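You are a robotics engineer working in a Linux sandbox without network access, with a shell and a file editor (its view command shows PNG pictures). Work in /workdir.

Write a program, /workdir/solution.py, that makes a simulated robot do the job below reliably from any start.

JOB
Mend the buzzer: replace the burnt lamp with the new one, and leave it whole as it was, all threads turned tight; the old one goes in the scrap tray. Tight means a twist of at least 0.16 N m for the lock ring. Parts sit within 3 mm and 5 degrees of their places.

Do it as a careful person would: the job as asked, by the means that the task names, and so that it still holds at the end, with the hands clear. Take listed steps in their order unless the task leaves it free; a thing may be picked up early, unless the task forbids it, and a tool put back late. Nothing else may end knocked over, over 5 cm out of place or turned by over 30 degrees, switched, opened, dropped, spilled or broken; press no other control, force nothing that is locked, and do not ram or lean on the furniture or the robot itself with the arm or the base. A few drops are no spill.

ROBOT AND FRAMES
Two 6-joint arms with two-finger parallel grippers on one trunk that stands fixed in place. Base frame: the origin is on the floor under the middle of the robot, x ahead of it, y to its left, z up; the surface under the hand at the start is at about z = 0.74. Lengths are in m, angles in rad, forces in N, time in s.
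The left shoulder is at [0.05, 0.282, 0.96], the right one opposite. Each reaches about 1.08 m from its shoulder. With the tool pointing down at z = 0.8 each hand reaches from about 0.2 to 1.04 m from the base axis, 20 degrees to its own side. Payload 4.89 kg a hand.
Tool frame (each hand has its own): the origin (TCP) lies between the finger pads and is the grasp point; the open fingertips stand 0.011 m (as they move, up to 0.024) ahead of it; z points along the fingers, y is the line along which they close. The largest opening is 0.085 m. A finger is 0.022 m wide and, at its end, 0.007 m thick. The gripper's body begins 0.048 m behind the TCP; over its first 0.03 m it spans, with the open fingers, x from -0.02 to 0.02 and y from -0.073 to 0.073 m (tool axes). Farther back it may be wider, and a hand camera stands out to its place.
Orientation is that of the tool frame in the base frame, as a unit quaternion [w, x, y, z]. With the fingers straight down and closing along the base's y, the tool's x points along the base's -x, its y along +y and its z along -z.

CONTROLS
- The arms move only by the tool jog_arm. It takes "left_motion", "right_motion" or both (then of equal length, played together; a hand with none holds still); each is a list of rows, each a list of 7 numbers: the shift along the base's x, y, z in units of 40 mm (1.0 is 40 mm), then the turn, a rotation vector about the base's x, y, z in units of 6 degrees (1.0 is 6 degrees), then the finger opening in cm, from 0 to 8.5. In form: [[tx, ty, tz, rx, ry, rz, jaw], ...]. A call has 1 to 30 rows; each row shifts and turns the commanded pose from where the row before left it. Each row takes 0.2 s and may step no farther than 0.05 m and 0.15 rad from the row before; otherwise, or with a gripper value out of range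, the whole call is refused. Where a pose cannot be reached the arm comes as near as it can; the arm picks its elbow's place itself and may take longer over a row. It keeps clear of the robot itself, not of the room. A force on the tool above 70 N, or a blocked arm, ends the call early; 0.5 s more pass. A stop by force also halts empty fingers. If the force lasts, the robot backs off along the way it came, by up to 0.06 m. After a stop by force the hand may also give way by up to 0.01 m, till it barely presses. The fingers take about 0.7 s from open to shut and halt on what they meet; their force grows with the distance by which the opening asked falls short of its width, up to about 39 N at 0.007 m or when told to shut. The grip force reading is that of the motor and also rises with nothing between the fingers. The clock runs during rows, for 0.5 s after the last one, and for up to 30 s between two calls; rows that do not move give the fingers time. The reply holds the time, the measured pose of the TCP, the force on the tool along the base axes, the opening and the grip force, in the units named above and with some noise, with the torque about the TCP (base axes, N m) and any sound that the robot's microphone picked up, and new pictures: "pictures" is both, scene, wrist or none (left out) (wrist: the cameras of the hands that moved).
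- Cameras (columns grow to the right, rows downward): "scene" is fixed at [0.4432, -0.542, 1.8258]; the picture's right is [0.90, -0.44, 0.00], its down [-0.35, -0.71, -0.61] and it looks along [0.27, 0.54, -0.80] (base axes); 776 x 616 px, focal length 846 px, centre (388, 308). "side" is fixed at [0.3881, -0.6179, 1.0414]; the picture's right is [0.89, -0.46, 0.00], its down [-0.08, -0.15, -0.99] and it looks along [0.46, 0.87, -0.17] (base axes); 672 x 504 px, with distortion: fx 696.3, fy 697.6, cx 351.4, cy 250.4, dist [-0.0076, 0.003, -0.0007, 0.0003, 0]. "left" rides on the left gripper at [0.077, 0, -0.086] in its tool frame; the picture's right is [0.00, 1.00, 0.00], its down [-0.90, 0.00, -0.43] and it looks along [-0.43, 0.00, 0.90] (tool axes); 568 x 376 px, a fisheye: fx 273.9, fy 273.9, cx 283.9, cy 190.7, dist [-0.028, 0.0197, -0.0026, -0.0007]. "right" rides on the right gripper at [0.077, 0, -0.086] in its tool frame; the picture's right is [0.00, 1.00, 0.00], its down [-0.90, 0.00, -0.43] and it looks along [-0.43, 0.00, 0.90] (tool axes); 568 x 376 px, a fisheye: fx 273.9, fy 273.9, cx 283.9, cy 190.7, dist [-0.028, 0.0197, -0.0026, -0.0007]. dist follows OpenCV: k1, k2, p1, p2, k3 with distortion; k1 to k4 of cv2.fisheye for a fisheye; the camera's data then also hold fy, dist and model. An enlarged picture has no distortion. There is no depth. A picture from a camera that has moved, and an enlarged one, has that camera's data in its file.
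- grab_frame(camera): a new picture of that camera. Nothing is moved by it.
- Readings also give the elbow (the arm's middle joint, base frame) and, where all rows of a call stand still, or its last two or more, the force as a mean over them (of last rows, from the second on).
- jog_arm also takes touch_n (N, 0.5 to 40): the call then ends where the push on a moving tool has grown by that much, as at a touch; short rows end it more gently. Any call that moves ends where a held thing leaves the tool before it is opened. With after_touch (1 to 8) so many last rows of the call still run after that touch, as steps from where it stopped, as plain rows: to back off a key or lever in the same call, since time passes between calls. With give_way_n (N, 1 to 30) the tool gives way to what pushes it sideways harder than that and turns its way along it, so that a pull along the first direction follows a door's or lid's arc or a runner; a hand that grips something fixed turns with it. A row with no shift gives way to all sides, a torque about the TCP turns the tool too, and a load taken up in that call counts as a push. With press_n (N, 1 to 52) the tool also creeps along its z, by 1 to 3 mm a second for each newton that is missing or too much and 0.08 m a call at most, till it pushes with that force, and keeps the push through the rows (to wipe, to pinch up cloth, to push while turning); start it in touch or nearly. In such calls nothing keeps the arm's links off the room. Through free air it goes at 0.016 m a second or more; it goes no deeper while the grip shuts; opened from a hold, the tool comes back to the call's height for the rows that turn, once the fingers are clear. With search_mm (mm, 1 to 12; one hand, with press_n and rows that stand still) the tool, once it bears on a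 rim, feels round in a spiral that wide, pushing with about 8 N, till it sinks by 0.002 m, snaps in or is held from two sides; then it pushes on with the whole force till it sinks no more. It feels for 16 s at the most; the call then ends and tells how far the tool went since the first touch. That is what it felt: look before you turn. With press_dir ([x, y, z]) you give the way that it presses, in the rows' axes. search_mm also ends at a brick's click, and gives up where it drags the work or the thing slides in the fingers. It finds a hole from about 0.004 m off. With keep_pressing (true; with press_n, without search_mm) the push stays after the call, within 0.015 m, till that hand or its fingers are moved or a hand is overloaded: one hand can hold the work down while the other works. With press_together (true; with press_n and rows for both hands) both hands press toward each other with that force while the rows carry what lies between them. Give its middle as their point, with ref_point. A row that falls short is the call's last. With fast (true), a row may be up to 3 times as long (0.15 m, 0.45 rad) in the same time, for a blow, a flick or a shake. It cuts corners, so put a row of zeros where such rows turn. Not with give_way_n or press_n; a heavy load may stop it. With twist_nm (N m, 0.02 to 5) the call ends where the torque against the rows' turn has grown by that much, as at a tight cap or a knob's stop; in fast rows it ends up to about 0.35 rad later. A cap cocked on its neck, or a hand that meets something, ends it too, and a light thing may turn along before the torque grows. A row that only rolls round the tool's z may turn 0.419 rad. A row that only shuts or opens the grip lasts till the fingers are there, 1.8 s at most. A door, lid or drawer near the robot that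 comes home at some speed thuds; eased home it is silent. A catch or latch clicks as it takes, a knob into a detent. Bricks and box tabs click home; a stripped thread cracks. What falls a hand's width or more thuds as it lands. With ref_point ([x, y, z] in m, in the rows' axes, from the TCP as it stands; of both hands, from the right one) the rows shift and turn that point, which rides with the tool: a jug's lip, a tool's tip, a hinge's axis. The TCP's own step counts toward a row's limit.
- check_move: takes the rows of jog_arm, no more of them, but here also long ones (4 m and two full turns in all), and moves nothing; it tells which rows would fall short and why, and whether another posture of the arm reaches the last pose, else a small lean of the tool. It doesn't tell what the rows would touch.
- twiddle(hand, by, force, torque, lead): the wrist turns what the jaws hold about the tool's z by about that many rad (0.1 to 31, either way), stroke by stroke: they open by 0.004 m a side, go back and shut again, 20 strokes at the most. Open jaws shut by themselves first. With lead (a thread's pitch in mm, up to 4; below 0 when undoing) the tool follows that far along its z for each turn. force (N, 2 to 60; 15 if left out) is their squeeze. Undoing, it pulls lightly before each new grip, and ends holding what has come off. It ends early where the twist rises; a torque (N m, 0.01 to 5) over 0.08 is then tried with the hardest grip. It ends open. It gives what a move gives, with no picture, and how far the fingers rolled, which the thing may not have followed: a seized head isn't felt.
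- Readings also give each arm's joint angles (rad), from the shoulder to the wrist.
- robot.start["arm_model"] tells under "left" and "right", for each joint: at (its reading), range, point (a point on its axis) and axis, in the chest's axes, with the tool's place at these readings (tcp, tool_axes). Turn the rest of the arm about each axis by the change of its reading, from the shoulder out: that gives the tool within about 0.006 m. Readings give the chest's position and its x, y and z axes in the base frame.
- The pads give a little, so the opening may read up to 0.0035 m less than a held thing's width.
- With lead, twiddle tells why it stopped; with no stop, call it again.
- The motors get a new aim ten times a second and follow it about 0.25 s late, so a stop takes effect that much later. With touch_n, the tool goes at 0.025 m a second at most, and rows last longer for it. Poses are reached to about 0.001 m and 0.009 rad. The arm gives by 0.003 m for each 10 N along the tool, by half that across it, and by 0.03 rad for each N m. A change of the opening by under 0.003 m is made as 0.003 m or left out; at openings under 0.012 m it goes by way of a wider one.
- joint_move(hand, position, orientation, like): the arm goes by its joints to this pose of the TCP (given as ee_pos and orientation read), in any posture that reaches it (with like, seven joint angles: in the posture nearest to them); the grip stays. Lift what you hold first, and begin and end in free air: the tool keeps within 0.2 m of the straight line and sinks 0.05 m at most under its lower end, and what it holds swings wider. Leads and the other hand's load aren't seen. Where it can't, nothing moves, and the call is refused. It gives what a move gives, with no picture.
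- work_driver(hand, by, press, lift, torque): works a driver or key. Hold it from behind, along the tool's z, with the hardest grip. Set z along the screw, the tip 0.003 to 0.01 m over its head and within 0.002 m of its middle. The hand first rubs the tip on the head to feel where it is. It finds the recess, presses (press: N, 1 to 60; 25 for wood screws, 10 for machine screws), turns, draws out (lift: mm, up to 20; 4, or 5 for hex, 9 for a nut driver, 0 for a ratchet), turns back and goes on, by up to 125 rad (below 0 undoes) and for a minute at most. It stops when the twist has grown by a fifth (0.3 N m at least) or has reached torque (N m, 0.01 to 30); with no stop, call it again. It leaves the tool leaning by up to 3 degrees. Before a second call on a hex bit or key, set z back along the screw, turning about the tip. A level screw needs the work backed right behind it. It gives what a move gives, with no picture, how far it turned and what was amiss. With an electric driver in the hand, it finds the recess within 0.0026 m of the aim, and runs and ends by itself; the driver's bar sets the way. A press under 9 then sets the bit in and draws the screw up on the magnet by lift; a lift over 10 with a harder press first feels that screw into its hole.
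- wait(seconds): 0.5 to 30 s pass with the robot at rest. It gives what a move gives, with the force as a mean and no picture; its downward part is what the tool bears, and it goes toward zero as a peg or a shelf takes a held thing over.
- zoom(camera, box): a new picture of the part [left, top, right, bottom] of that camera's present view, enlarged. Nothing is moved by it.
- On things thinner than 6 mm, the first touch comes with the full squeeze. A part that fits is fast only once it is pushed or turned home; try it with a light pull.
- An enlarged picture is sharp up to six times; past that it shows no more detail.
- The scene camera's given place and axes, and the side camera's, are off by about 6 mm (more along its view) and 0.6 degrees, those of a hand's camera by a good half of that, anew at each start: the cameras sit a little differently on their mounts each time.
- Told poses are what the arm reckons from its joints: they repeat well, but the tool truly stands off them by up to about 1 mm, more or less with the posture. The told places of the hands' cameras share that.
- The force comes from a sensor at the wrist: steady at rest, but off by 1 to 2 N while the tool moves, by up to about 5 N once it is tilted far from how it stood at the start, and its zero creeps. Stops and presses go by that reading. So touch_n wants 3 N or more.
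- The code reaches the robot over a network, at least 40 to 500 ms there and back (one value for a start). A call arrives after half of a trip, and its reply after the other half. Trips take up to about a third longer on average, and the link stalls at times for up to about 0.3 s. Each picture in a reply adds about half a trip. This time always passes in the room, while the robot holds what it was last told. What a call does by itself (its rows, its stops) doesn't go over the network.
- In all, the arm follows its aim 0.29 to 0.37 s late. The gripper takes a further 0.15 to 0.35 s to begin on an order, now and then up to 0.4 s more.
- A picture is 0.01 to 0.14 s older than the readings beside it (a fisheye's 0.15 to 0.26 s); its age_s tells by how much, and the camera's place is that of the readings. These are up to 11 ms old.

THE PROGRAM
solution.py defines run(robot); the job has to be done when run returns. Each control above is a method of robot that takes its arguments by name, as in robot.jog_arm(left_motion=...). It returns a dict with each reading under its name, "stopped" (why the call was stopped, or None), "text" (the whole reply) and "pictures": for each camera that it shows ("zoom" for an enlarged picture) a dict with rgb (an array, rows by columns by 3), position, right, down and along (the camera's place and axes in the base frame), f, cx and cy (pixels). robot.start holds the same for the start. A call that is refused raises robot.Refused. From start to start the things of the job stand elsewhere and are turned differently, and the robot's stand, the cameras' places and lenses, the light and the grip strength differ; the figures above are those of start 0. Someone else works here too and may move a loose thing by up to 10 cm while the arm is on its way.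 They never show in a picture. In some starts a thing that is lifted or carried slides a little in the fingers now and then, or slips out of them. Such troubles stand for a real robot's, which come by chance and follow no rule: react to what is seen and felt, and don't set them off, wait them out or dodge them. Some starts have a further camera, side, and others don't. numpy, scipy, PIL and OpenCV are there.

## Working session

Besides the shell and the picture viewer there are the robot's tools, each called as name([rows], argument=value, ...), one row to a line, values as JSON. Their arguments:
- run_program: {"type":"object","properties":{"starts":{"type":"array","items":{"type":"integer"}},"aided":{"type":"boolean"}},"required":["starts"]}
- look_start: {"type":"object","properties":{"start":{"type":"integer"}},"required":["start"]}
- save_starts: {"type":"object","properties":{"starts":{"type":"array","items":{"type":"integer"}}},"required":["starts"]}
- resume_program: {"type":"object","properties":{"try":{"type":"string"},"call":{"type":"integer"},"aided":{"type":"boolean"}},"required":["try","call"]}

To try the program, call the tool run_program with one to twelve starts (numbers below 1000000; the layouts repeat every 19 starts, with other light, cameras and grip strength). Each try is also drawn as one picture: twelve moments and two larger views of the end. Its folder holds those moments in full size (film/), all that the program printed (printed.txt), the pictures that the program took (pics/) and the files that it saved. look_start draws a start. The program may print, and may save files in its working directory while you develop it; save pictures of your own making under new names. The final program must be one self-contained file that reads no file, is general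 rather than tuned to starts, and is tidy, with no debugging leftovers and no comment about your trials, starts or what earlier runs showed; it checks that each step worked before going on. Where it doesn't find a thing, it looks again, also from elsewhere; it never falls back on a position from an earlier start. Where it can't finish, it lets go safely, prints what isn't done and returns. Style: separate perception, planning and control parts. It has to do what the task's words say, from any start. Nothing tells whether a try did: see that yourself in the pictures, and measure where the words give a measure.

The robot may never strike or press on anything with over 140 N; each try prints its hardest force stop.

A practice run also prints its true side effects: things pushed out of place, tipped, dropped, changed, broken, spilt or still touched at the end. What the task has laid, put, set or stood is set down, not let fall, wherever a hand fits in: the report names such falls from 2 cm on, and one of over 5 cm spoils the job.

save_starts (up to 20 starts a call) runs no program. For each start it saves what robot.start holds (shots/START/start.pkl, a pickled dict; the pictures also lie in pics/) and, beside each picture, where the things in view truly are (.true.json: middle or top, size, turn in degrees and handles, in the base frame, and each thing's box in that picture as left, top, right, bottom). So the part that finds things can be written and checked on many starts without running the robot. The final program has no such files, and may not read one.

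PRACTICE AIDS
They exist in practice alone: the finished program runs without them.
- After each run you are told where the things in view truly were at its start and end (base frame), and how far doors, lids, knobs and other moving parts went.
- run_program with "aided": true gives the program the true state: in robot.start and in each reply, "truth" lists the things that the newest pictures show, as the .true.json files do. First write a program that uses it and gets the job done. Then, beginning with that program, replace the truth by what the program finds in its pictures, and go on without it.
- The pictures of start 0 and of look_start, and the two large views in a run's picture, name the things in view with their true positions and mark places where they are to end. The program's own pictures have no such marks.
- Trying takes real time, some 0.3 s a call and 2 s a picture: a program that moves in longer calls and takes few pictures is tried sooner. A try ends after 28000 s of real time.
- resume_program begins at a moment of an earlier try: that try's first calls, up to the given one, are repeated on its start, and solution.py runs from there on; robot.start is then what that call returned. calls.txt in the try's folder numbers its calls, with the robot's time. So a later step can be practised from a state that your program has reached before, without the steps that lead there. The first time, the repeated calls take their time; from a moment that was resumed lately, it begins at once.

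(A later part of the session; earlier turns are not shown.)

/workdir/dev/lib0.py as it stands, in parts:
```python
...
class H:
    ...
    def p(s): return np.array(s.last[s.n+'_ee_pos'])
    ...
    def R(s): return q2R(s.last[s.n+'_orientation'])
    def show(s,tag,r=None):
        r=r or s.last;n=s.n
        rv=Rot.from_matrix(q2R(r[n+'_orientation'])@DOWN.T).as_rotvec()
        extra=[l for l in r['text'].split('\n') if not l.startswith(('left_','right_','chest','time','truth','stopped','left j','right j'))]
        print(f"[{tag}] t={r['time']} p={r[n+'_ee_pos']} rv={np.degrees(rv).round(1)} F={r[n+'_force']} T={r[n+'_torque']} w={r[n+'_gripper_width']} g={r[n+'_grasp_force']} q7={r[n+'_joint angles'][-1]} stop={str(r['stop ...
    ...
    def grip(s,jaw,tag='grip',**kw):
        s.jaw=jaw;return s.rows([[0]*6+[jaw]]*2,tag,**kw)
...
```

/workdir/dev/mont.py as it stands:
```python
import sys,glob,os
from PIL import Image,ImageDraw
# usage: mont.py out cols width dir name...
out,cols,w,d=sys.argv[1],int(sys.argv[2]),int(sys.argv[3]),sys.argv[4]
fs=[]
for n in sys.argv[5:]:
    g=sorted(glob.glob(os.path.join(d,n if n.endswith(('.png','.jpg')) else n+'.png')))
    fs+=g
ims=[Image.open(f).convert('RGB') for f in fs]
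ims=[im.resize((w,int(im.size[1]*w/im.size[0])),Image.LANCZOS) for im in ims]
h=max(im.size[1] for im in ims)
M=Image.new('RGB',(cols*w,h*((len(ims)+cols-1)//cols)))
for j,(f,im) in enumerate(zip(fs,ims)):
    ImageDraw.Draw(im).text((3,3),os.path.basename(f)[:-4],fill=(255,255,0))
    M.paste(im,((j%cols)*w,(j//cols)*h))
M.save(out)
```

View /workdir/tmp/a.png

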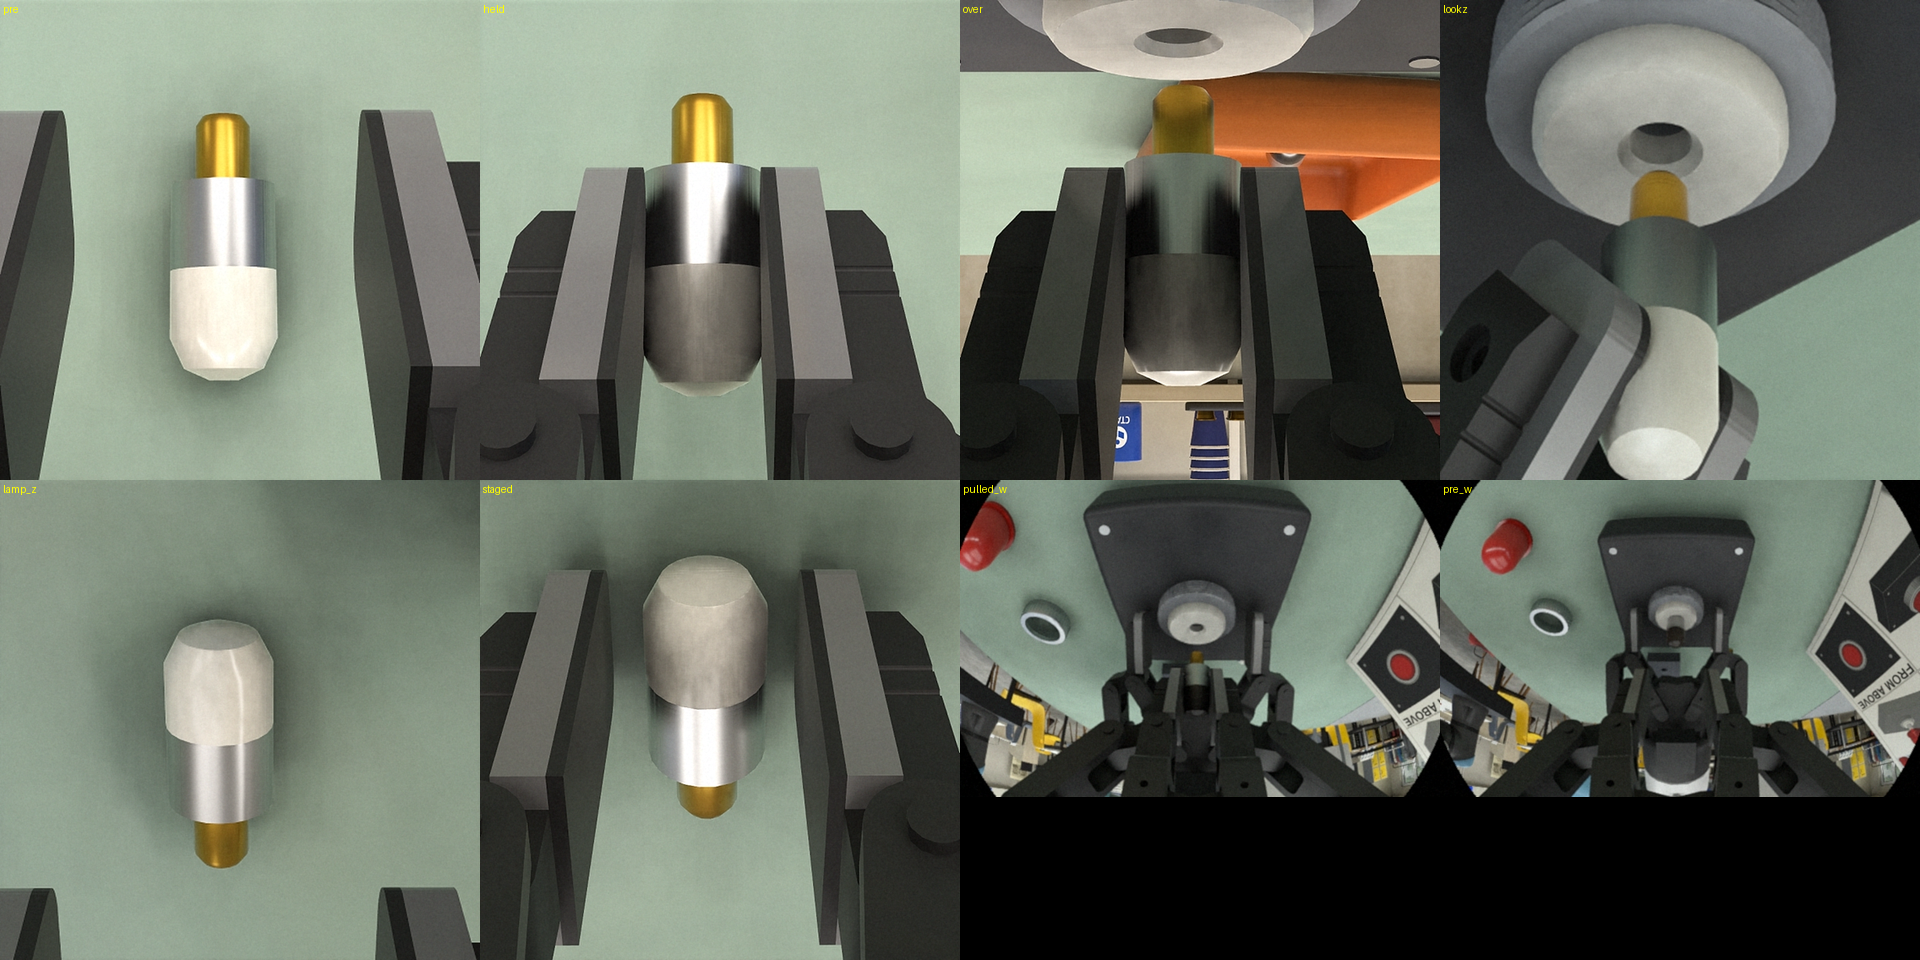

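```bash
cd /workdir; python3 dev/mont.py tmp/a.png 4 480 runs '003_start0/above_z' '003_start0/shut_w' '004_start0/lift_w' '005_start0/ring_down' '005_start0/ring_held' '005_start0/dome_bare' '005_start0/dome_held' '005_start0/old_wz' '012_start0/x' '011_start0/ringon' '002_start0/dome' '002_start0/c4'
```

```text
(no output)
```

View /workdir/tmp/a.png

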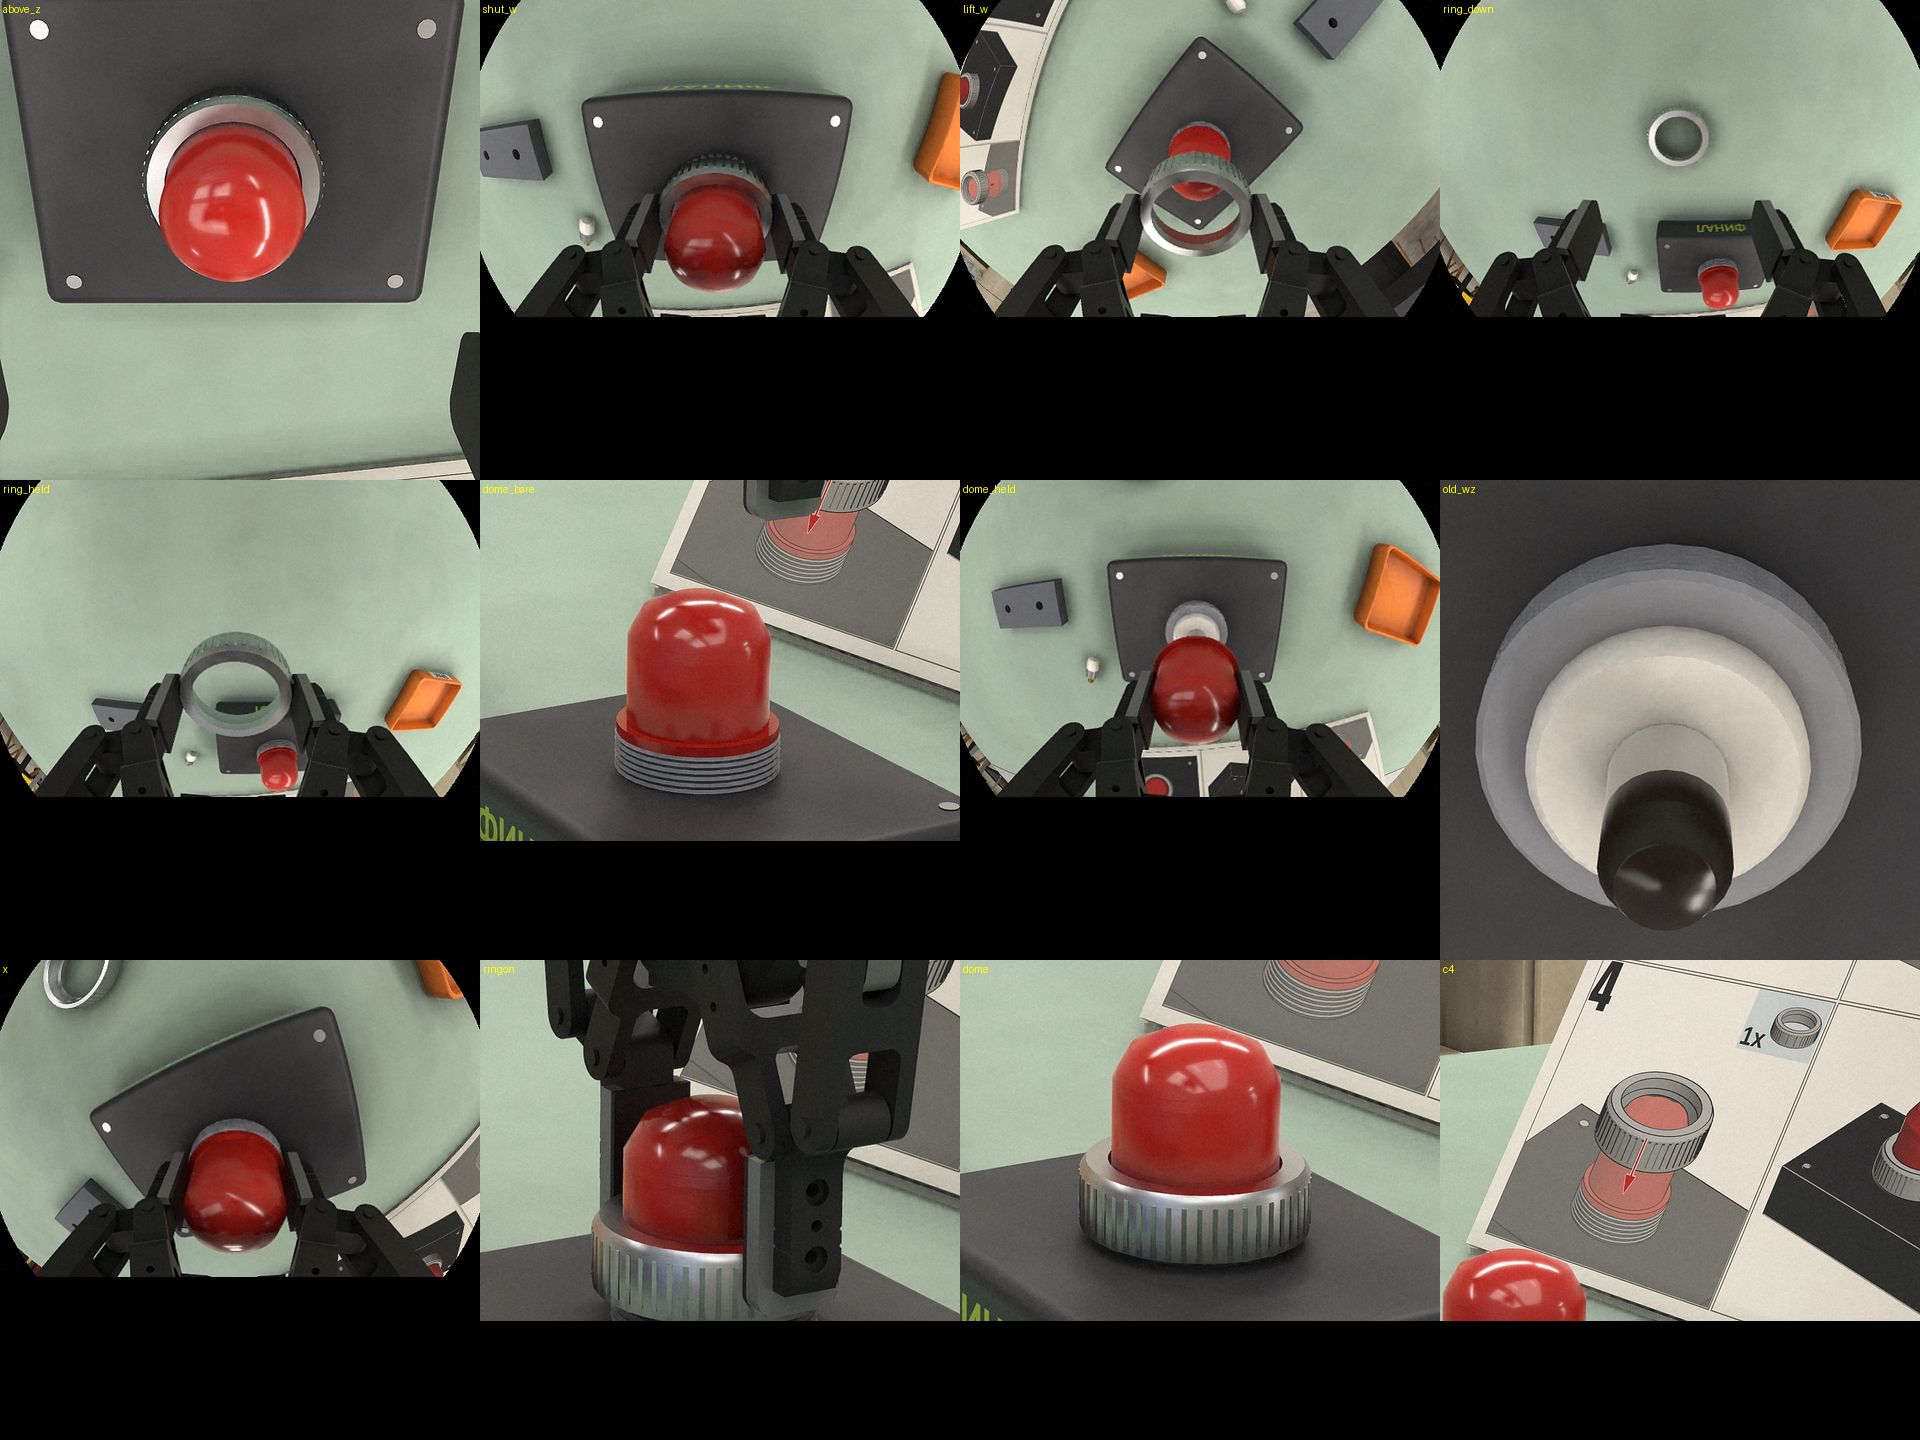

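```bash
mkdir -p /workdir/src && cd /workdir/src && cat > a_model.py <<'E'
"""Replace the buzzer's burnt lamp with the new one.

The file has five parts: models of the things and the hand, perception
(pictures to places), planning (places to hand poses), control (hand poses to
robot calls) and the job, which runs the steps and checks each of them.
Lengths are in m, angles in rad, forces in N, all in the robot's base frame.
"""
from functools import lru_cache
from itertools import combinations, product
from typing import NamedTuple

import cv2
import numpy as np
from scipy import ndimage, optimize
from scipy.spatial.transform import Rotation

# =============================================================================
# Models
# =============================================================================

X, Y, UP = np.eye(3)
DOWN = np.diag([-1.0, 1.0, -1.0])
DEG = np.pi / 180


class Setback(Exception):
    """A step did not work; it may be tried again after a new look."""


def unit(vector):
    return vector / np.maximum(np.linalg.norm(vector, axis=-1, keepdims=True), 1e-12)


def length(vector):
    return float(np.linalg.norm(vector))


def angle_between(a, b):
    return float(np.arccos(np.clip(unit(a) @ unit(b), -1, 1)))


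def wrap(angle):
    return (angle + np.pi) % (2 * np.pi) - np.pi


def rotation(vector):
    return Rotation.from_rotvec(vector).as_matrix()


def rotation_vector(matrix):
    return Rotation.from_matrix(matrix).as_rotvec()


def level(heading):
    """The level unit vector with this heading."""
    return np.array([np.cos(heading), np.sin(heading), 0.0])


def heading_of(vector):
    return float(np.arctan2(vector[1], vector[0]))


def axes_around(axis):
    """A rotation whose z is the axis."""
    first = unit(np.cross(X if abs(axis[0]) < 0.7 else Y, axis))
    return np.column_stack([first, np.cross(axis, first), axis])


def tool_axes(yaw, pitch=0.0):
    """Fingers down, closing level; a positive pitch raises the camera's side."""
    return rotation(UP * yaw) @ rotation(Y * pitch) @ DOWN


class Pose(NamedTuple):
    p: np.ndarray
    R: np.ndarray

    def world(self, points):
        return self.p + np.asarray(points) @ self.R.T

    def local(self, points):
        return (np.asarray(points) - self.p) @ self.R

    def then(self, other):
        return Pose(self.world(other.p), self.R @ other.R)

    def inverse(self):
        return Pose(-self.p @ self.R, self.R.T)

    def shifted(self, shift):
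        return Pose(self.p + shift, self.R)


class Lie(NamedTuple):
    """Where a round part is: its middle, and its axis from foot to top."""
    middle: np.ndarray
    axis: np.ndarray

    @property
    def pose(self):
        return Pose(self.middle, axes_around(self.axis))

    @property
    def tilt(self):
        return angle_between(self.axis, UP)

    def moved(self, pose):
        return Lie(pose.world(self.middle), pose.R @ self.axis)


class Box(NamedTuple):
    pose: Pose
    half: np.ndarray

    @staticmethod
    def spanning(pose, low, high):
        low, high = np.array(low), np.array(high)
        return Box(Pose(pose.world((low + high) / 2), pose.R), np.abs(high - low) / 2)

    def distance(self, points):
        """Distance of the points from the box, negative inside it."""
        out = np.abs(self.pose.local(points)) - self.half
        return np.linalg.norm(np.maximum(out, 0), axis=-1) + np.minimum(out.max(axis=-1), 0)

    def blocks(self, eye, points):
        """Whether the box stands between the eye and each of the points."""
        start = self.pose.local(eye)
        way = self.pose.local(points) - start
        way = np.where(np.abs(way) < 1e-9, 1e-9, way)
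        near, far = (-self.half - start) / way, (self.half - start) / way
        enter, leave = np.minimum(near, far).max(axis=-1), np.maximum(near, far).min(axis=-1)
        return (enter < leave) & (enter < 1) & (leave > 0)

    def skin(self, spacing):
        """Points spread over the box's faces."""
        ticks = [np.linspace(-h, h, int(np.ceil(2 * h / spacing)) + 1) for h in self.half]
        grid = np.array(list(product(*ticks)))
        return self.pose.world(grid[np.isclose(np.abs(grid), self.half).any(axis=1)])


ORIGIN = Pose(np.zeros(3), np.eye(3))


class Part:
    """A body of revolution, given by its outline from foot to top."""

    def __init__(self, name, outline, seat, holds, depth, gap):
        self.name = name
        self.height = max(h for h, _ in outline)
        self.outline = np.array(outline) - [self.height / 2, 0]  # (along the axis, radius)
        self.radius = self.outline[:, 1].max()
        self.seat = seat                                  # its foot over the base's top when fitted
        self.holds = np.array(holds) - self.height / 2    # where to grip it, best first
        self.depth = depth                                # how far the fingertips pass that place
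        self.gap = gap                                    # room for each open finger
        self.width = 2 * float(np.interp(self.holds[0], *self.outline[:self._top() + 1].T))

    def _top(self):
        return int(np.argmax(self.outline[:, 0]))

    def skin(self, lie):
        turns = np.linspace(0, 2 * np.pi, 24, endpoint=False)
        return lie.pose.world([(r * np.cos(t), r * np.sin(t), h) for h, r in self.outline for t in turns])

    def box(self, lie):
        return Box(lie.pose, np.array([self.radius, self.radius, self.height / 2]))

    def resting(self, spot, axis):
        """The part with this axis, its lowest point level with the spot."""
        lie = Lie(np.array(spot, float), axis)
        return Lie(lie.middle + UP * (spot[2] - self.skin(lie)[:, 2].min()), axis)


LAMP_OUTLINE = [(0, 0.0025), (0.0015, 0.00375), (0.010, 0.00375), (0.010, 0.0075), (0.0215, 0.0075),
                (0.0325, 0.0075), (0.0365, 0.005)]
LAMP_HOLDS = [0.0228, 0.018, 0.013, 0.008, 0.028, 0.033]
NEW_LAMP = Part("new lamp", LAMP_OUTLINE, 0.006, LAMP_HOLDS, 0.0065, 0.0075)
OLD_LAMP = Part("burnt lamp", LAMP_OUTLINE, 0.006, LAMP_HOLDS, 0.0065, 0.0075)
DOME = Part("red dome", [(0, 0.0245), (0.003, 0.0245), (0.003, 0.0215), (0.033, 0.0215), (0.042, 0.014)],
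            0.010, [0.024], 0.013, 0.011)
RING = Part("lock ring", [(0, 0.025), (0, 0.030), (0.017, 0.030), (0.017, 0.023)],
            0.001, [0.0085], 0.005, 0.010)

BASE_SIZE = np.array([0.12, 0.15, 0.04])
NECK_RADIUS, NECK_HEIGHT = 0.025, 0.016
TRAY_SIZE, TRAY_WALL = np.array([0.10, 0.13, 0.028]), 0.004
THREAD_PITCH = 0.002
FULL_OPENING = 0.085


def fingertip(opening):
    """How far the fingertips stand ahead of the TCP; they swing forward as they close."""
    swing = np.sqrt(0.05715 ** 2 - (0.0376 - (FULL_OPENING - opening) / 2) ** 2)
    return min(0.024, swing - 0.032)


def finger_boxes(pose, opening):
    tip, pad = fingertip(opening), opening / 2
    shapes = [(0.008, pad, pad + 0.007, tip - 0.004, tip),
              (0.011, pad, pad + 0.007, tip - 0.038, tip - 0.003),
              (0.008, pad + 0.007, pad + 0.0135, tip - 0.038, tip - 0.004),
              (0.020, pad, pad + 0.027, tip - 0.056, tip - 0.036)]
    return [Box.spanning(pose, (-x, side * inner, back), (x, side * outer, front))
            for x, inner, outer, back, front in shapes for side in (1, -1)]


def body_boxes(pose):
    """The gripper's linkage, housing, plug and camera, and the wrist."""
    return [Box.spanning(pose, low, high) for low, high in (
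        ((-0.020, -0.073, -0.090), (0.020, 0.073, -0.048)),
        ((-0.040, -0.040, -0.190), (0.040, 0.040, -0.070)),
        ((-0.066, -0.022, -0.125), (-0.035, 0.022, -0.080)),
        ((-0.055, -0.055, -0.310), (0.055, 0.055, -0.190)),
        ((0.062, -0.022, -0.125), (0.108, 0.022, -0.075)))]


@lru_cache(maxsize=None)
def hand_skin(opening):
    return np.vstack([box.skin(0.005) for box in finger_boxes(ORIGIN, opening)]
                     + [box.skin(0.02) for box in body_boxes(ORIGIN)])


class Scene:
    """What is known of the table at the moment."""

    def __init__(self, table):
        self.table = table      # height of the table top
        self.base = None        # middle of the base's top, x along its short side
        self.tray = None        # middle of the tray's underside, x along its short side
        self.others = []        # boxes round everything else that stands there
        self.bare = None        # points of the table top, and how far each is from anything
        self.lies = {}          # where each part was last seen or left

    def seated(self, part):
        return Lie(self.base.p + UP * (part.seat + part.height / 2), UP)

    def base_boxes(self):
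        x, y, z = BASE_SIZE
        return [Box.spanning(self.base, (-x / 2, -y / 2, -z), (x / 2, y / 2, 0)),
                Box.spanning(self.base, (-NECK_RADIUS, -NECK_RADIUS, 0), (NECK_RADIUS, NECK_RADIUS, NECK_HEIGHT))]

    def tray_boxes(self):
        x, y, z = TRAY_SIZE * [0.5, 0.5, 1]
        walls = [((-x, -y, 0), (x, y, TRAY_WALL))]
        for side in (1, -1):
            walls += [((side * (x - TRAY_WALL), -y, 0), (side * x, y, z)),
                      ((-x, side * (y - TRAY_WALL), 0), (x, side * y, z))]
        return [Box.spanning(self.tray, low, high) for low, high in walls]

    def obstacles(self, but=()):
        boxes = self.others + [part.box(lie) for part, lie in self.lies.items() if part not in but]
        if self.base is not None:
            boxes += self.base_boxes()
        if self.tray is not None:
            boxes += self.tray_boxes()
        return boxes

    def in_tray(self, point):
        local = self.tray.local(point)
        return bool(np.all(np.abs(local[:2]) < TRAY_SIZE[:2] / 2 - TRAY_WALL) and local[2] < TRAY_SIZE[2])

    def on_base(self, point, margin=0.0):
        return bool(np.all(np.abs(self.base.local(point)[:2]) < BASE_SIZE[:2] / 2 + margin))

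    def floor_under(self, point):
        if self.on_base(point):
            return self.base.p[2]
        return self.table + (TRAY_WALL if self.in_tray([point[0], point[1], self.table]) else 0)
E
cat > d_control.py <<'E'


# =============================================================================
# Control
# =============================================================================

class Link:
    """The line to the robot, with its latest readings."""

    def __init__(self, robot):
        self.robot = robot
        self.readings = robot.start

    def call(self, control, **arguments):
        try:
            reply = getattr(self.robot, control)(**arguments)
        except self.robot.Refused as refusal:
            raise Setback(f"{control} was refused: {refusal}") from None
        if "left_ee_pos" in reply:
            self.readings = reply
        return reply


class Arm:
    """One arm with its gripper and its camera."""

    ROWS_PER_CALL = 30
    CREEP = 0.002       # shift per row while feeling for a touch
    YIELD = 0.0005      # how far the arm gives for each newton

    def __init__(self, link, name):
        self.link, self.name = link, name
        self.side = 1 if name == "left" else -1
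        self.jaw = FULL_OPENING
        self.load = None
        self.lens = Lens(link.robot.start["pictures"][name], self.pose)

    def reading(self, name):
        return np.array(self.link.readings[f"{self.name}_{name}"], float)

    @property
    def pose(self):
        w, x, y, z = self.reading("orientation")
        return Pose(self.reading("ee_pos"), Rotation.from_quat([x, y, z, w]).as_matrix())

    @property
    def opening(self):
        return float(self.reading("gripper_width"))

    @property
    def yaw(self):
        """The hand's yaw, counted on past half a turn as the last joint does."""
        joints = self.reading("joint angles")
        return lean_and_yaw(self.pose.R, self.side * (joints[-1] - joints[0]))[1]

    def row(self, shift=(0, 0, 0), turn=(0, 0, 0)):
        return [*map(float, np.divide(shift, 0.04)), *map(float, np.divide(turn, 6 * DEG)), self.jaw * 100]

    def rows_through(self, poses, stride=0.03, swing=0.13):
        path = [self.pose] + trace([self.pose] + poses, self.side, stride, swing, self.yaw)
        return [self.row(b.p - a.p, rotation_vector(b.R @ a.R.T)) for a, b in zip(path, path[1:])]

    def play(self, rows, **options):
        """Run the rows; tells why they were stopped, or None."""
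        for first in range(0, len(rows), self.ROWS_PER_CALL):
            motion = {f"{self.name}_motion": rows[first:first + self.ROWS_PER_CALL]}
            stopped = self.link.call("jog_arm", **motion, **options)["stopped"]
            if self.load and self.opening < self.load.part.width / 3:
                part, self.load = self.load.part, None
                raise Setback(f"the {part.name} slipped out of the fingers")
            if stopped:
                return stopped
        return None

    def can_reach(self, poses):
        rows = self.rows_through(poses, stride=0.3, swing=0.6)[:self.ROWS_PER_CALL]
        reply = self.link.call("check_move", **{f"{self.name}_motion": rows})
        return f"{self.name} hand would fall short" not in reply

    def move(self, *poses, within=0.003):
        """Go through the poses and come to rest at the last."""
        stopped = self.play(self.rows_through(list(poses)) + [self.row()] * 2)
        if stopped:
            raise Setback(f"the {self.name} hand was stopped: {stopped}")
        for _ in range(2):
            if length(self.pose.p - poses[-1].p) < within:
                return
            self.play(self.rows_through([poses[-1]], stride=0.01) + [self.row()] * 2)
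        if length(self.pose.p - poses[-1].p) > 0.003:
            raise Setback(f"the {self.name} hand fell short of its aim")

    def feel(self, goal, force):
        """Creep toward the goal; tells whether something was touched on the way."""
        rows = self.rows_through([goal], stride=self.CREEP, swing=0.02) + [self.row()]
        return bool(self.play(rows, touch_n=force))

    def lift(self, height):
        """Go straight up; letting up on something may end the first try early."""
        goal = self.pose.shifted(UP * height)
        for _ in range(3):
            if not self.play(self.rows_through([goal], stride=0.01)):
                return
        raise Setback(f"the {self.name} hand could not rise")

    def set_jaw(self, opening):
        if opening != self.jaw:
            self.jaw = opening
            self.play([self.row()] * 2)

    def release(self, opening):
        self.load = None
        self.set_jaw(min(opening, FULL_OPENING))

    def press_down(self, force, **options):
        """Push down on what the hand touches; gives the reply."""
        motion = {f"{self.name}_motion": [self.row()] * 8}
        return self.link.call("jog_arm", **motion, press_n=force, press_dir=[0, 0, -1], **options)

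    def screw(self, angle, **options):
        """Turn the hand about the upright and follow the thread; tells why it stopped, or None."""
        count = int(np.ceil(abs(angle) / 0.32))
        step = self.row(UP * THREAD_PITCH * angle / (2 * np.pi * count), UP * angle / count)
        return self.play([step] * count, **options)

    def tighten(self, torque):
        """Turn a thread on; tells how far it went until it took the torque, or None if it never did."""
        reply = self.link.call("twiddle", hand=self.name, by=0.6, force=25, torque=torque, lead=THREAD_PITCH * 1000)
        self.jaw = self.opening
        return abs(reply["fingers rolled"]) if "torque asked" in (reply["stopped"] or "") else None

    def boxes(self):
        return finger_boxes(self.pose, self.opening) + body_boxes(self.pose)

    def picture(self, screens):
        """The camera's whole view; screens are the boxes that may stand in it."""
        return self.lens.view(self.link.call("grab_frame", camera=self.name)["pictures"][self.name], screens)

    def close_up(self, target, radius, screens):
        box = self.lens.window(self.pose, target, radius)
        return self.lens.view(self.link.call("zoom", camera=self.name, box=box)["pictures"]["zoom"], screens)
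E
cat > b0_view.py <<'E'


# =============================================================================
# Perception
# =============================================================================

class View:
    """A picture and the geometry of the camera that took it."""

    def __init__(self, picture, correction=ORIGIN, screens=()):
        self.picture, self.screens = picture, list(screens)
        self.rgb = picture["rgb"]
        axes = np.column_stack([picture["right"], picture["down"], picture["along"]])
        self.told = Pose(np.array(picture["position"], float), Rotation.from_matrix(axes).as_matrix())
        self.pose = self.told.then(correction)
        self.focal = np.array([picture["f"], picture.get("fy", picture["f"])])
        self.centre = np.array([picture["cx"], picture["cy"]])
        self.size = np.array(self.rgb.shape[1::-1])
        self.fisheye = picture["dist"] if picture.get("model") == "fisheye" else None

    def _bend(self, angle):
        return angle * np.polyval([*self.fisheye[::-1], 1], angle ** 2)

    def pixels(self, points, pose=None):
        local = (pose or self.pose).local(points)
        across, depth = local[..., :2], local[..., 2:]
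        if self.fisheye is None:
            return self.centre + self.focal * across / np.maximum(depth, 1e-4)
        angle = np.arctan2(np.linalg.norm(across, axis=-1, keepdims=True), depth)
        return self.centre + self.focal * unit(across) * self._bend(np.minimum(angle, 1.6))

    def rays(self, pixels):
        across = (np.asarray(pixels, float) - self.centre) / self.focal
        radius = np.linalg.norm(across, axis=-1, keepdims=True)
        if self.fisheye is None:
            angle = np.arctan(radius)
        else:
            angles = np.linspace(0, 1.6, 400)
            angle = np.interp(radius, self._bend(angles), angles)
        return np.concatenate([unit(across) * np.sin(angle), np.cos(angle)], axis=-1) @ self.pose.R.T

    def at_height(self, pixels, height):
        """The points at this height that the pixels show."""
        rays = self.rays(pixels)
        return self.pose.p + rays * (height - self.pose.p[2]) / np.minimum(rays[..., 2:], -1e-3)

    def shows(self, points):
        """Whether each point lies in the picture with no screen in front of it."""
        pixels = self.pixels(points)
        seen = np.all((pixels > 2) & (pixels < self.size - 3), axis=-1)
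        seen &= unit(self.pose.local(points))[..., 2] > np.cos(57 * DEG)
        for box in self.screens:
            seen &= ~box.blocks(self.pose.p, points)
        return seen


class Lens:
    """A hand camera: how it is told to sit on the hand, and the correction to that."""

    def __init__(self, picture, tool):
        self.sample = View(picture)
        self.mount = tool.inverse().then(self.sample.told)
        self.correction = ORIGIN

    def view(self, picture, screens):
        return View(picture, self.correction, screens)

    def window(self, tool, target, radius):
        """The square part of the picture round the target, for a zoom."""
        camera = tool.then(self.mount).then(self.correction)
        size = self.sample.size
        half = np.clip(self.sample.focal[0] * np.arctan(radius / length(target - camera.p)), 45, size[1] / 2 - 1)
        middle = np.clip(self.sample.pixels(target, camera), half, size - half - 1)
        return [float(value) for value in (*(middle - half), *(middle + half))]
E
cat > c_planning.py <<'E'


# =============================================================================
# Planning
# =============================================================================

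TRAVEL_MARGIN = 0.012
HOVER = 0.05            # from this height over a grip the part gets a last look
REACH = 0.93            # from a shoulder to the wrist; the robot is asked about each pose as well
WRIST = 0.242           # from the TCP back to the wrist
LEAN = 45 * DEG         # the farthest that a hand leans near the table


class Load(NamedTuple):
    """A part in a hand, with its lie in the tool frame."""
    part: Part
    lie: Lie


class Grip(NamedTuple):
    pose: Pose
    opening: float
    width: float
    floored: bool       # the fingertips go right down to what the part lies on
    stage: int          # how many more grips it takes until the part can be fitted
    cost: float


def shoulder(side):
    return np.array([0.06, 0.42 * side, 0.96])


def home(side, table):
    return Pose(np.array([0.55, 0.36 * side, table + 0.28]), DOWN)


def easy_yaw(side):
    """The yaw at which the last joint is about in the middle of its range."""
    return -0.25 * side


def lean_and_yaw(R, near):
    """Split an orientation into a lean from the upright and a yaw near the given one."""
    lean = unit(np.cross(-UP, R[:, 2])) * angle_between(-UP, R[:, 2])
    yaw = heading_of((rotation(-lean) @ R @ DOWN)[:, 0])
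    return lean, near + wrap(yaw - near)


def trace(poses, side, stride, swing, first_yaw=None):
    """Small steps through the poses that keep the last joint off its stops."""
    steps = []
    lean, yaw = lean_and_yaw(poses[0].R, easy_yaw(side) if first_yaw is None else first_yaw)
    for start, goal in zip(poses, poses[1:]):
        goal_lean, goal_yaw = lean_and_yaw(goal.R, easy_yaw(side))
        turn = length(goal_lean - lean) + abs(goal_yaw - yaw)
        count = max(1, int(np.ceil(max(length(goal.p - start.p) / stride, turn / swing))))
        for share in np.arange(1, count + 1) / count:
            axes = rotation(lean + share * (goal_lean - lean)) @ tool_axes(yaw + share * (goal_yaw - yaw))
            steps.append(Pose(start.p + share * (goal.p - start.p), axes))
        lean, yaw = goal_lean, goal_yaw
    return steps


def strain(pose, side):
    """How awkward a pose is for an arm; infinite where it is out of the question."""
    stretch = length(pose.world([0, 0, -WRIST]) - shoulder(side))
    twist = abs(lean_and_yaw(pose.R, easy_yaw(side))[1] - easy_yaw(side))
    if stretch > REACH or twist > 2.7:
        return np.inf
    return 0.1 * twist ** 2 + 0.5 * stretch + 20 * max(0, stretch - REACH + 0.06)


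def hand_points(pose, opening, load=None):
    points = hand_skin(round(opening, 3))
    return pose.world(points if load is None else np.vstack([points, load.part.skin(load.lie)]))


def clearance(points, boxes):
    low, high = points.min(axis=0), points.max(axis=0)
    near = [box for box in boxes if box.distance((low + high) / 2) < length(high - low) / 2 + 0.03]
    return min([float(box.distance(points).min()) for box in near] + [0.03])


def route(start, goal, side, opening, load, boxes, table):
    """Poses that lead from start to goal, rising no more than it takes to stay clear."""
    for height in np.arange(min(start.p[2], goal.p[2]), table + 0.4, 0.01):
        over = [pose.shifted(UP * max(0, height - pose.p[2])) for pose in (start, goal)]
        clouds = (hand_points(pose, opening, load) for pose in over[::-1] + trace(over, side, 0.015, 0.15))
        if all(min(clearance(points, boxes), points[:, 2].min() - table) > TRAVEL_MARGIN for points in clouds):
            return over + [goal]
    raise Setback("there is no clear way for the hand")


def viewpoint(mount, target, yaw, pitch, distance):
    """The hand's pose from which its camera sees the target clear of the fingers."""
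    axes = tool_axes(yaw, pitch)
    sight = mount.R @ [0, -np.sin(8 * DEG), np.cos(8 * DEG)]
    return Pose(target - axes @ (mount.p + sight * distance), axes)


def viewpoints(mount, side, target, boxes, table, distance=0.22):
    """Poses from which an arm could look at the target, best first."""
    options = []
    for yaw, pitch in product(np.arange(-120, 121, 30) * DEG, (0, -20 * DEG)):
        pose = viewpoint(mount, target, yaw, pitch, distance)
        cost = strain(pose, side) + abs(pitch)
        points = hand_points(pose, FULL_OPENING)
        if np.isfinite(cost) and min(clearance(points, boxes), points[:, 2].min() - table) > 0.02:
            eye = pose.world(mount.p)
            hidden = any(box.blocks(eye, target) and box.distance(target) > 0 for box in boxes)
            options.append((cost + 3 * hidden, pose))
    return [pose for _, pose in sorted(options, key=lambda option: option[0])]


def grips_to_go(part, lie, axes):
    """How many regrips must follow this grip until the part can be fitted."""
    axis = axes.T @ lie.axis
    slant = angle_between(axis, -UP)
    if part is NEW_LAMP:
        if abs(slant - LEAN) < 8 * DEG and axis[0] < 0:
            return 0
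        return 1 if abs(slant - 90 * DEG) < LEAN + 5 * DEG else 2
    return int(np.searchsorted(np.array([10, 50, 140]) * DEG, slant))


def grip_shapes(part, lie):
    """(axes, point on the part, width, cost) of the ways in which the fingers can take it."""
    upright = abs(lie.axis[2]) > np.cos(8 * DEG)
    ahead = heading_of(lie.axis)
    for yaw in np.arange(-150, 181, 30) * DEG if upright else (ahead, ahead + np.pi):
        pitches = list(np.arange(-3, 4) * LEAN / 3)
        if not upright and lie.tilt < LEAN:
            pitches.append(np.arctan2(lie.axis @ level(yaw), lie.axis[2]))
        for pitch, (rank, hold) in product(pitches, enumerate(part.holds)):
            yield tool_axes(yaw, pitch), lie.middle + lie.axis * hold, part.width, abs(pitch) + 0.3 * rank
    if part.width < 0.02 and abs(lie.axis[2]) < 0.2:
        for yaw, aside in product((ahead + np.pi / 2, ahead - np.pi / 2), (0, 0.004, -0.004, 0.007, -0.007)):
            yield tool_axes(yaw), lie.middle + level(yaw) * aside, part.height, 2.5 + 100 * abs(aside)


def grips(part, lie, side, scene, for_fitting):
    """Grips on a part that keep the hand clear of other things, best first."""
    boxes = scene.obstacles(but=[part])
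    floor = min(scene.floor_under(lie.middle), part.skin(lie)[:, 2].min() + 0.002)
    found = []
    for axes, point, width, cost in grip_shapes(part, lie):
        pose = Pose(point - axes[:, 2] * (fingertip(width) - part.depth), axes)
        lift = floor + 0.0012 - hand_points(pose, width)[:, 2].min()
        pose = pose.shifted(UP * max(lift, 0))
        cost += strain(pose, side)
        if lift > 0.006 or not np.isfinite(cost):
            continue
        stage = grips_to_go(part, lie, axes)
        if stage == 0 and part is NEW_LAMP and (point - lie.middle) @ lie.axis < part.holds[0] - 1e-4:
            stage = 1
        for gap in (part.gap, 0.003):
            opening = min(width + 2 * gap, FULL_OPENING)
            points = np.vstack([hand_points(pose.shifted(UP * up), opening) for up in (0, 0.015, 0.03, HOVER)])
            room = clearance(points[points[:, 2] > floor + 0.004], boxes)
            if room > 0.0005:
                tight = 300 * max(0, 0.006 - room) + 60 * (part.gap - gap)
                found.append(Grip(pose, opening, width, lift > -0.001, stage, cost + tight + 3 * stage * for_fitting))
    return sorted(found, key=lambda grip: grip.cost)


def pitches_for(load, tilt):
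    """Pitches of the hand that give the held part's axis this tilt."""
    x, _, z = DOWN @ load.lie.axis
    if np.hypot(x, z) < 0.5:
        return [0.0]
    return sorted({round(wrap(sign * tilt - np.arctan2(x, z)), 4) for sign in (1, -1)}, key=abs)


def placings(load, spot, pitches, side, boxes, opening):
    """Poses that rest the held part on the spot with the hand clear, as (cost, pose), best first."""
    found = []
    for (rank, pitch), yaw in product(enumerate(pitches), np.arange(-150, 181, 15) * DEG):
        axes = tool_axes(yaw, pitch)
        pose = Pose(spot - axes @ load.lie.middle, axes)
        pose = pose.shifted(UP * (spot[2] - hand_points(pose, load.part.width, load)[:, 2].min()))
        cost = strain(pose, side) + rank
        if np.isfinite(cost):
            points = hand_points(pose, opening, load)
            room = clearance(points[points[:, 2] > spot[2] + 0.008], boxes)
            if room > 0.004:
                found.append((cost + 200 * max(0, 0.008 - room), pose))
    return sorted(found, key=lambda option: option[0])


def free_spots(scene, near, but=None):
    """Bare places on the table in both arms' reach, the nearest first."""
    points, room = scene.bare
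    boxes = scene.obstacles(but=[but])
    room = np.min([room] + [box.distance(points) for box in boxes], axis=0)
    stretch = np.max([np.linalg.norm((points - shoulder(side))[:, :2], axis=1) for side in (1, -1)], axis=0)
    cost = np.linalg.norm(points - near, axis=1) + 4 * np.maximum(0, 0.09 - room) + 3 * np.maximum(0, stretch - 0.82)
    spots = []
    for index in np.argsort(cost):
        if room[index] > 0.055 and all(length(points[index] - spot) > 0.04 for spot in spots):
            spots.append(np.array([*points[index, :2], scene.table]))
            if len(spots) == 12:
                break
    return spots


def fitting_pose(load, lie, side):
    """The pose that brings the held part to an upright lie, leaning toward the arm's own side."""
    pitch = pitches_for(load, 0)[0]
    yaw = side * np.sign(pitch) * 90 * DEG if abs(pitch) > 20 * DEG else 0.0
    axes = tool_axes(yaw, pitch)
    return Pose(lie.middle - axes @ load.lie.middle, axes)


def brace_pose(base, side, at_neck):
    """Fingertips on the base's top, astride the neck or at the edge; gives (pose, opening)."""
    sides = [(sign * base.R[:, k], BASE_SIZE[k] / 2) for k in (0, 1) for sign in (1, -1)]
    outward, half = max(sides, key=lambda option: side * option[0][1])
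    opening, out = (0.066, 0.003) if at_neck else (0.080, half - 0.011)
    axes = tool_axes(heading_of(-outward), -LEAN)
    return Pose(base.p + outward * out - axes @ [0.009, 0, fingertip(opening) - 0.001], axes), opening


def pulling_pose(lamp, facing):
    """The grip on the seated lamp for the hand opposite a brace that points along `facing`."""
    axes = tool_axes(heading_of(-facing), -30 * DEG)
    return Pose(lamp.middle + UP * 0.0057 - axes[:, 2] * 0.014, axes)
E
```

```text
(no output)
```

```bash
cd /workdir && cat > dev/log.py <<'E'

# ---- development logging ----
import pickle as _pk
np.set_printoptions(precision=4,suppress=True,linewidth=170)
LOG=[];TAG=['']; TRUTH={}
_call=Link.call
def _logged(self,control,**a):
    r=_call(self,control,**a)
    for t in r.get('truth') or []: TRUTH[t['name']]=t
    if control in('grab_frame','zoom'):
        p=dict(r['pictures'][a['camera'] if control=='grab_frame' else 'zoom']);p['rgb']=cv2.imencode('.png',p['rgb'])[1]
        rd={k:v for k,v in self.readings.items() if k.startswith(('left','right','time'))}
        LOG.append(dict(tag=TAG[0],cam=a['camera'],kind=control,pic=p,readings=rd,truth=r.get('truth')))
    return r
Link.call=_logged
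def dump(robot):
    st={k:v for k,v in robot.start.items() if k!='pictures'};st['pictures']={k:robot.start['pictures'][k] for k in('left','right')}
    _pk.dump(dict(start=st,log=LOG),open('log.pkl','wb'))
E
cat > dev/collect.py <<'E'
def run(robot):
    link=Link(robot);L=Arm(link,'left');R=Arm(link,'right');arms=(L,R)
    scr=lambda:L.boxes()+R.boxes()
    try:
        TAG[0]='survey'
        for x in (0.58,0.80):
            for a in arms: a.move(Pose(np.array([x,0.2*a.side,1.05]),DOWN))
            for a in arms: a.picture(scr())
        T=dict(TRUTH)
        for a in arms: a.move(home(a.side,0.74))
        sc=Scene(0.74);b=T['buzzer base']['centre'];sc.base=Pose(np.array([b[0],b[1],0.78]),np.eye(3))
        lf=T['leaflet'];print(lf)
        ly=np.radians(lf['yaw']+90);foot=np.array([*lf['centre'][:2],0.74])-level(ly)*0.0965
        sc.others=[Box.spanning(Pose(foot,rotation(UP*ly)@rotation(Y*20*DEG)),(0,-0.21,0),(0.2,0.21,0.29))]
        sc.lies[DOME]=sc.seated(DOME)
        for a in arms:
            TAG[0]='calib'
            s=-a.side
            for yaw,pitch,d in ((0,0,0.26),(-75,0,0.21),(75,0,0.21),(130,0,0.24),(75,-30,0.22),(10,20,0.22),(-10,-25,0.24)):
                p=viewpoint(a.lens.mount,sc.base.p,s*yaw*DEG,pitch*DEG,d)
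                try: way=route(a.pose,p,a.side,a.jaw,None,sc.obstacles(),0.74)
                except Setback as e: print(e);continue
                ok=a.can_reach(way);print(a.name,yaw,pitch,p.p,round(strain(p,a.side),2),ok)
                if ok: a.move(*way);a.picture(scr())
            if a is L:
                TAG[0]='tray'
                t=np.array(T['scrap tray']['centre'])
                for p in viewpoints(a.lens.mount,a.side,t,sc.obstacles(),0.74):
                    way=route(a.pose,p,a.side,a.jaw,None,sc.obstacles(),0.74)
                    if a.can_reach(way): a.move(*way);a.picture(scr());break
                a.move(*route(a.pose,home(a.side,0.74),a.side,a.jaw,None,sc.obstacles(),0.74))
        a=R;TAG[0]='lamp';t=np.array(TRUTH['new lamp']['centre']);done=[]
        for p in viewpoints(a.lens.mount,a.side,t,sc.obstacles(),0.74):
            d=unit(p.world(a.lens.mount.p)-t)
            if any(angle_between(d,e)<25*DEG for e in done):continue
            way=route(a.pose,p,a.side,a.jaw,None,sc.obstacles(),0.74)
            ok=a.can_reach(way);print('lamp',p.p,np.degrees(lean_and_yaw(p.R,0)[1]).round(),ok)
            if ok:
                a.move(*way);a.close_up(t,0.04,scr());done.append(d)
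                if len(done)==2:break
        print(link.readings['time'])
    finally: dump(robot)
E
cat src/a_model.py src/b0_view.py src/c_planning.py src/d_control.py dev/log.py dev/collect.py > solution.py; python3 -c "import solution"
```

```text
(no output)
```

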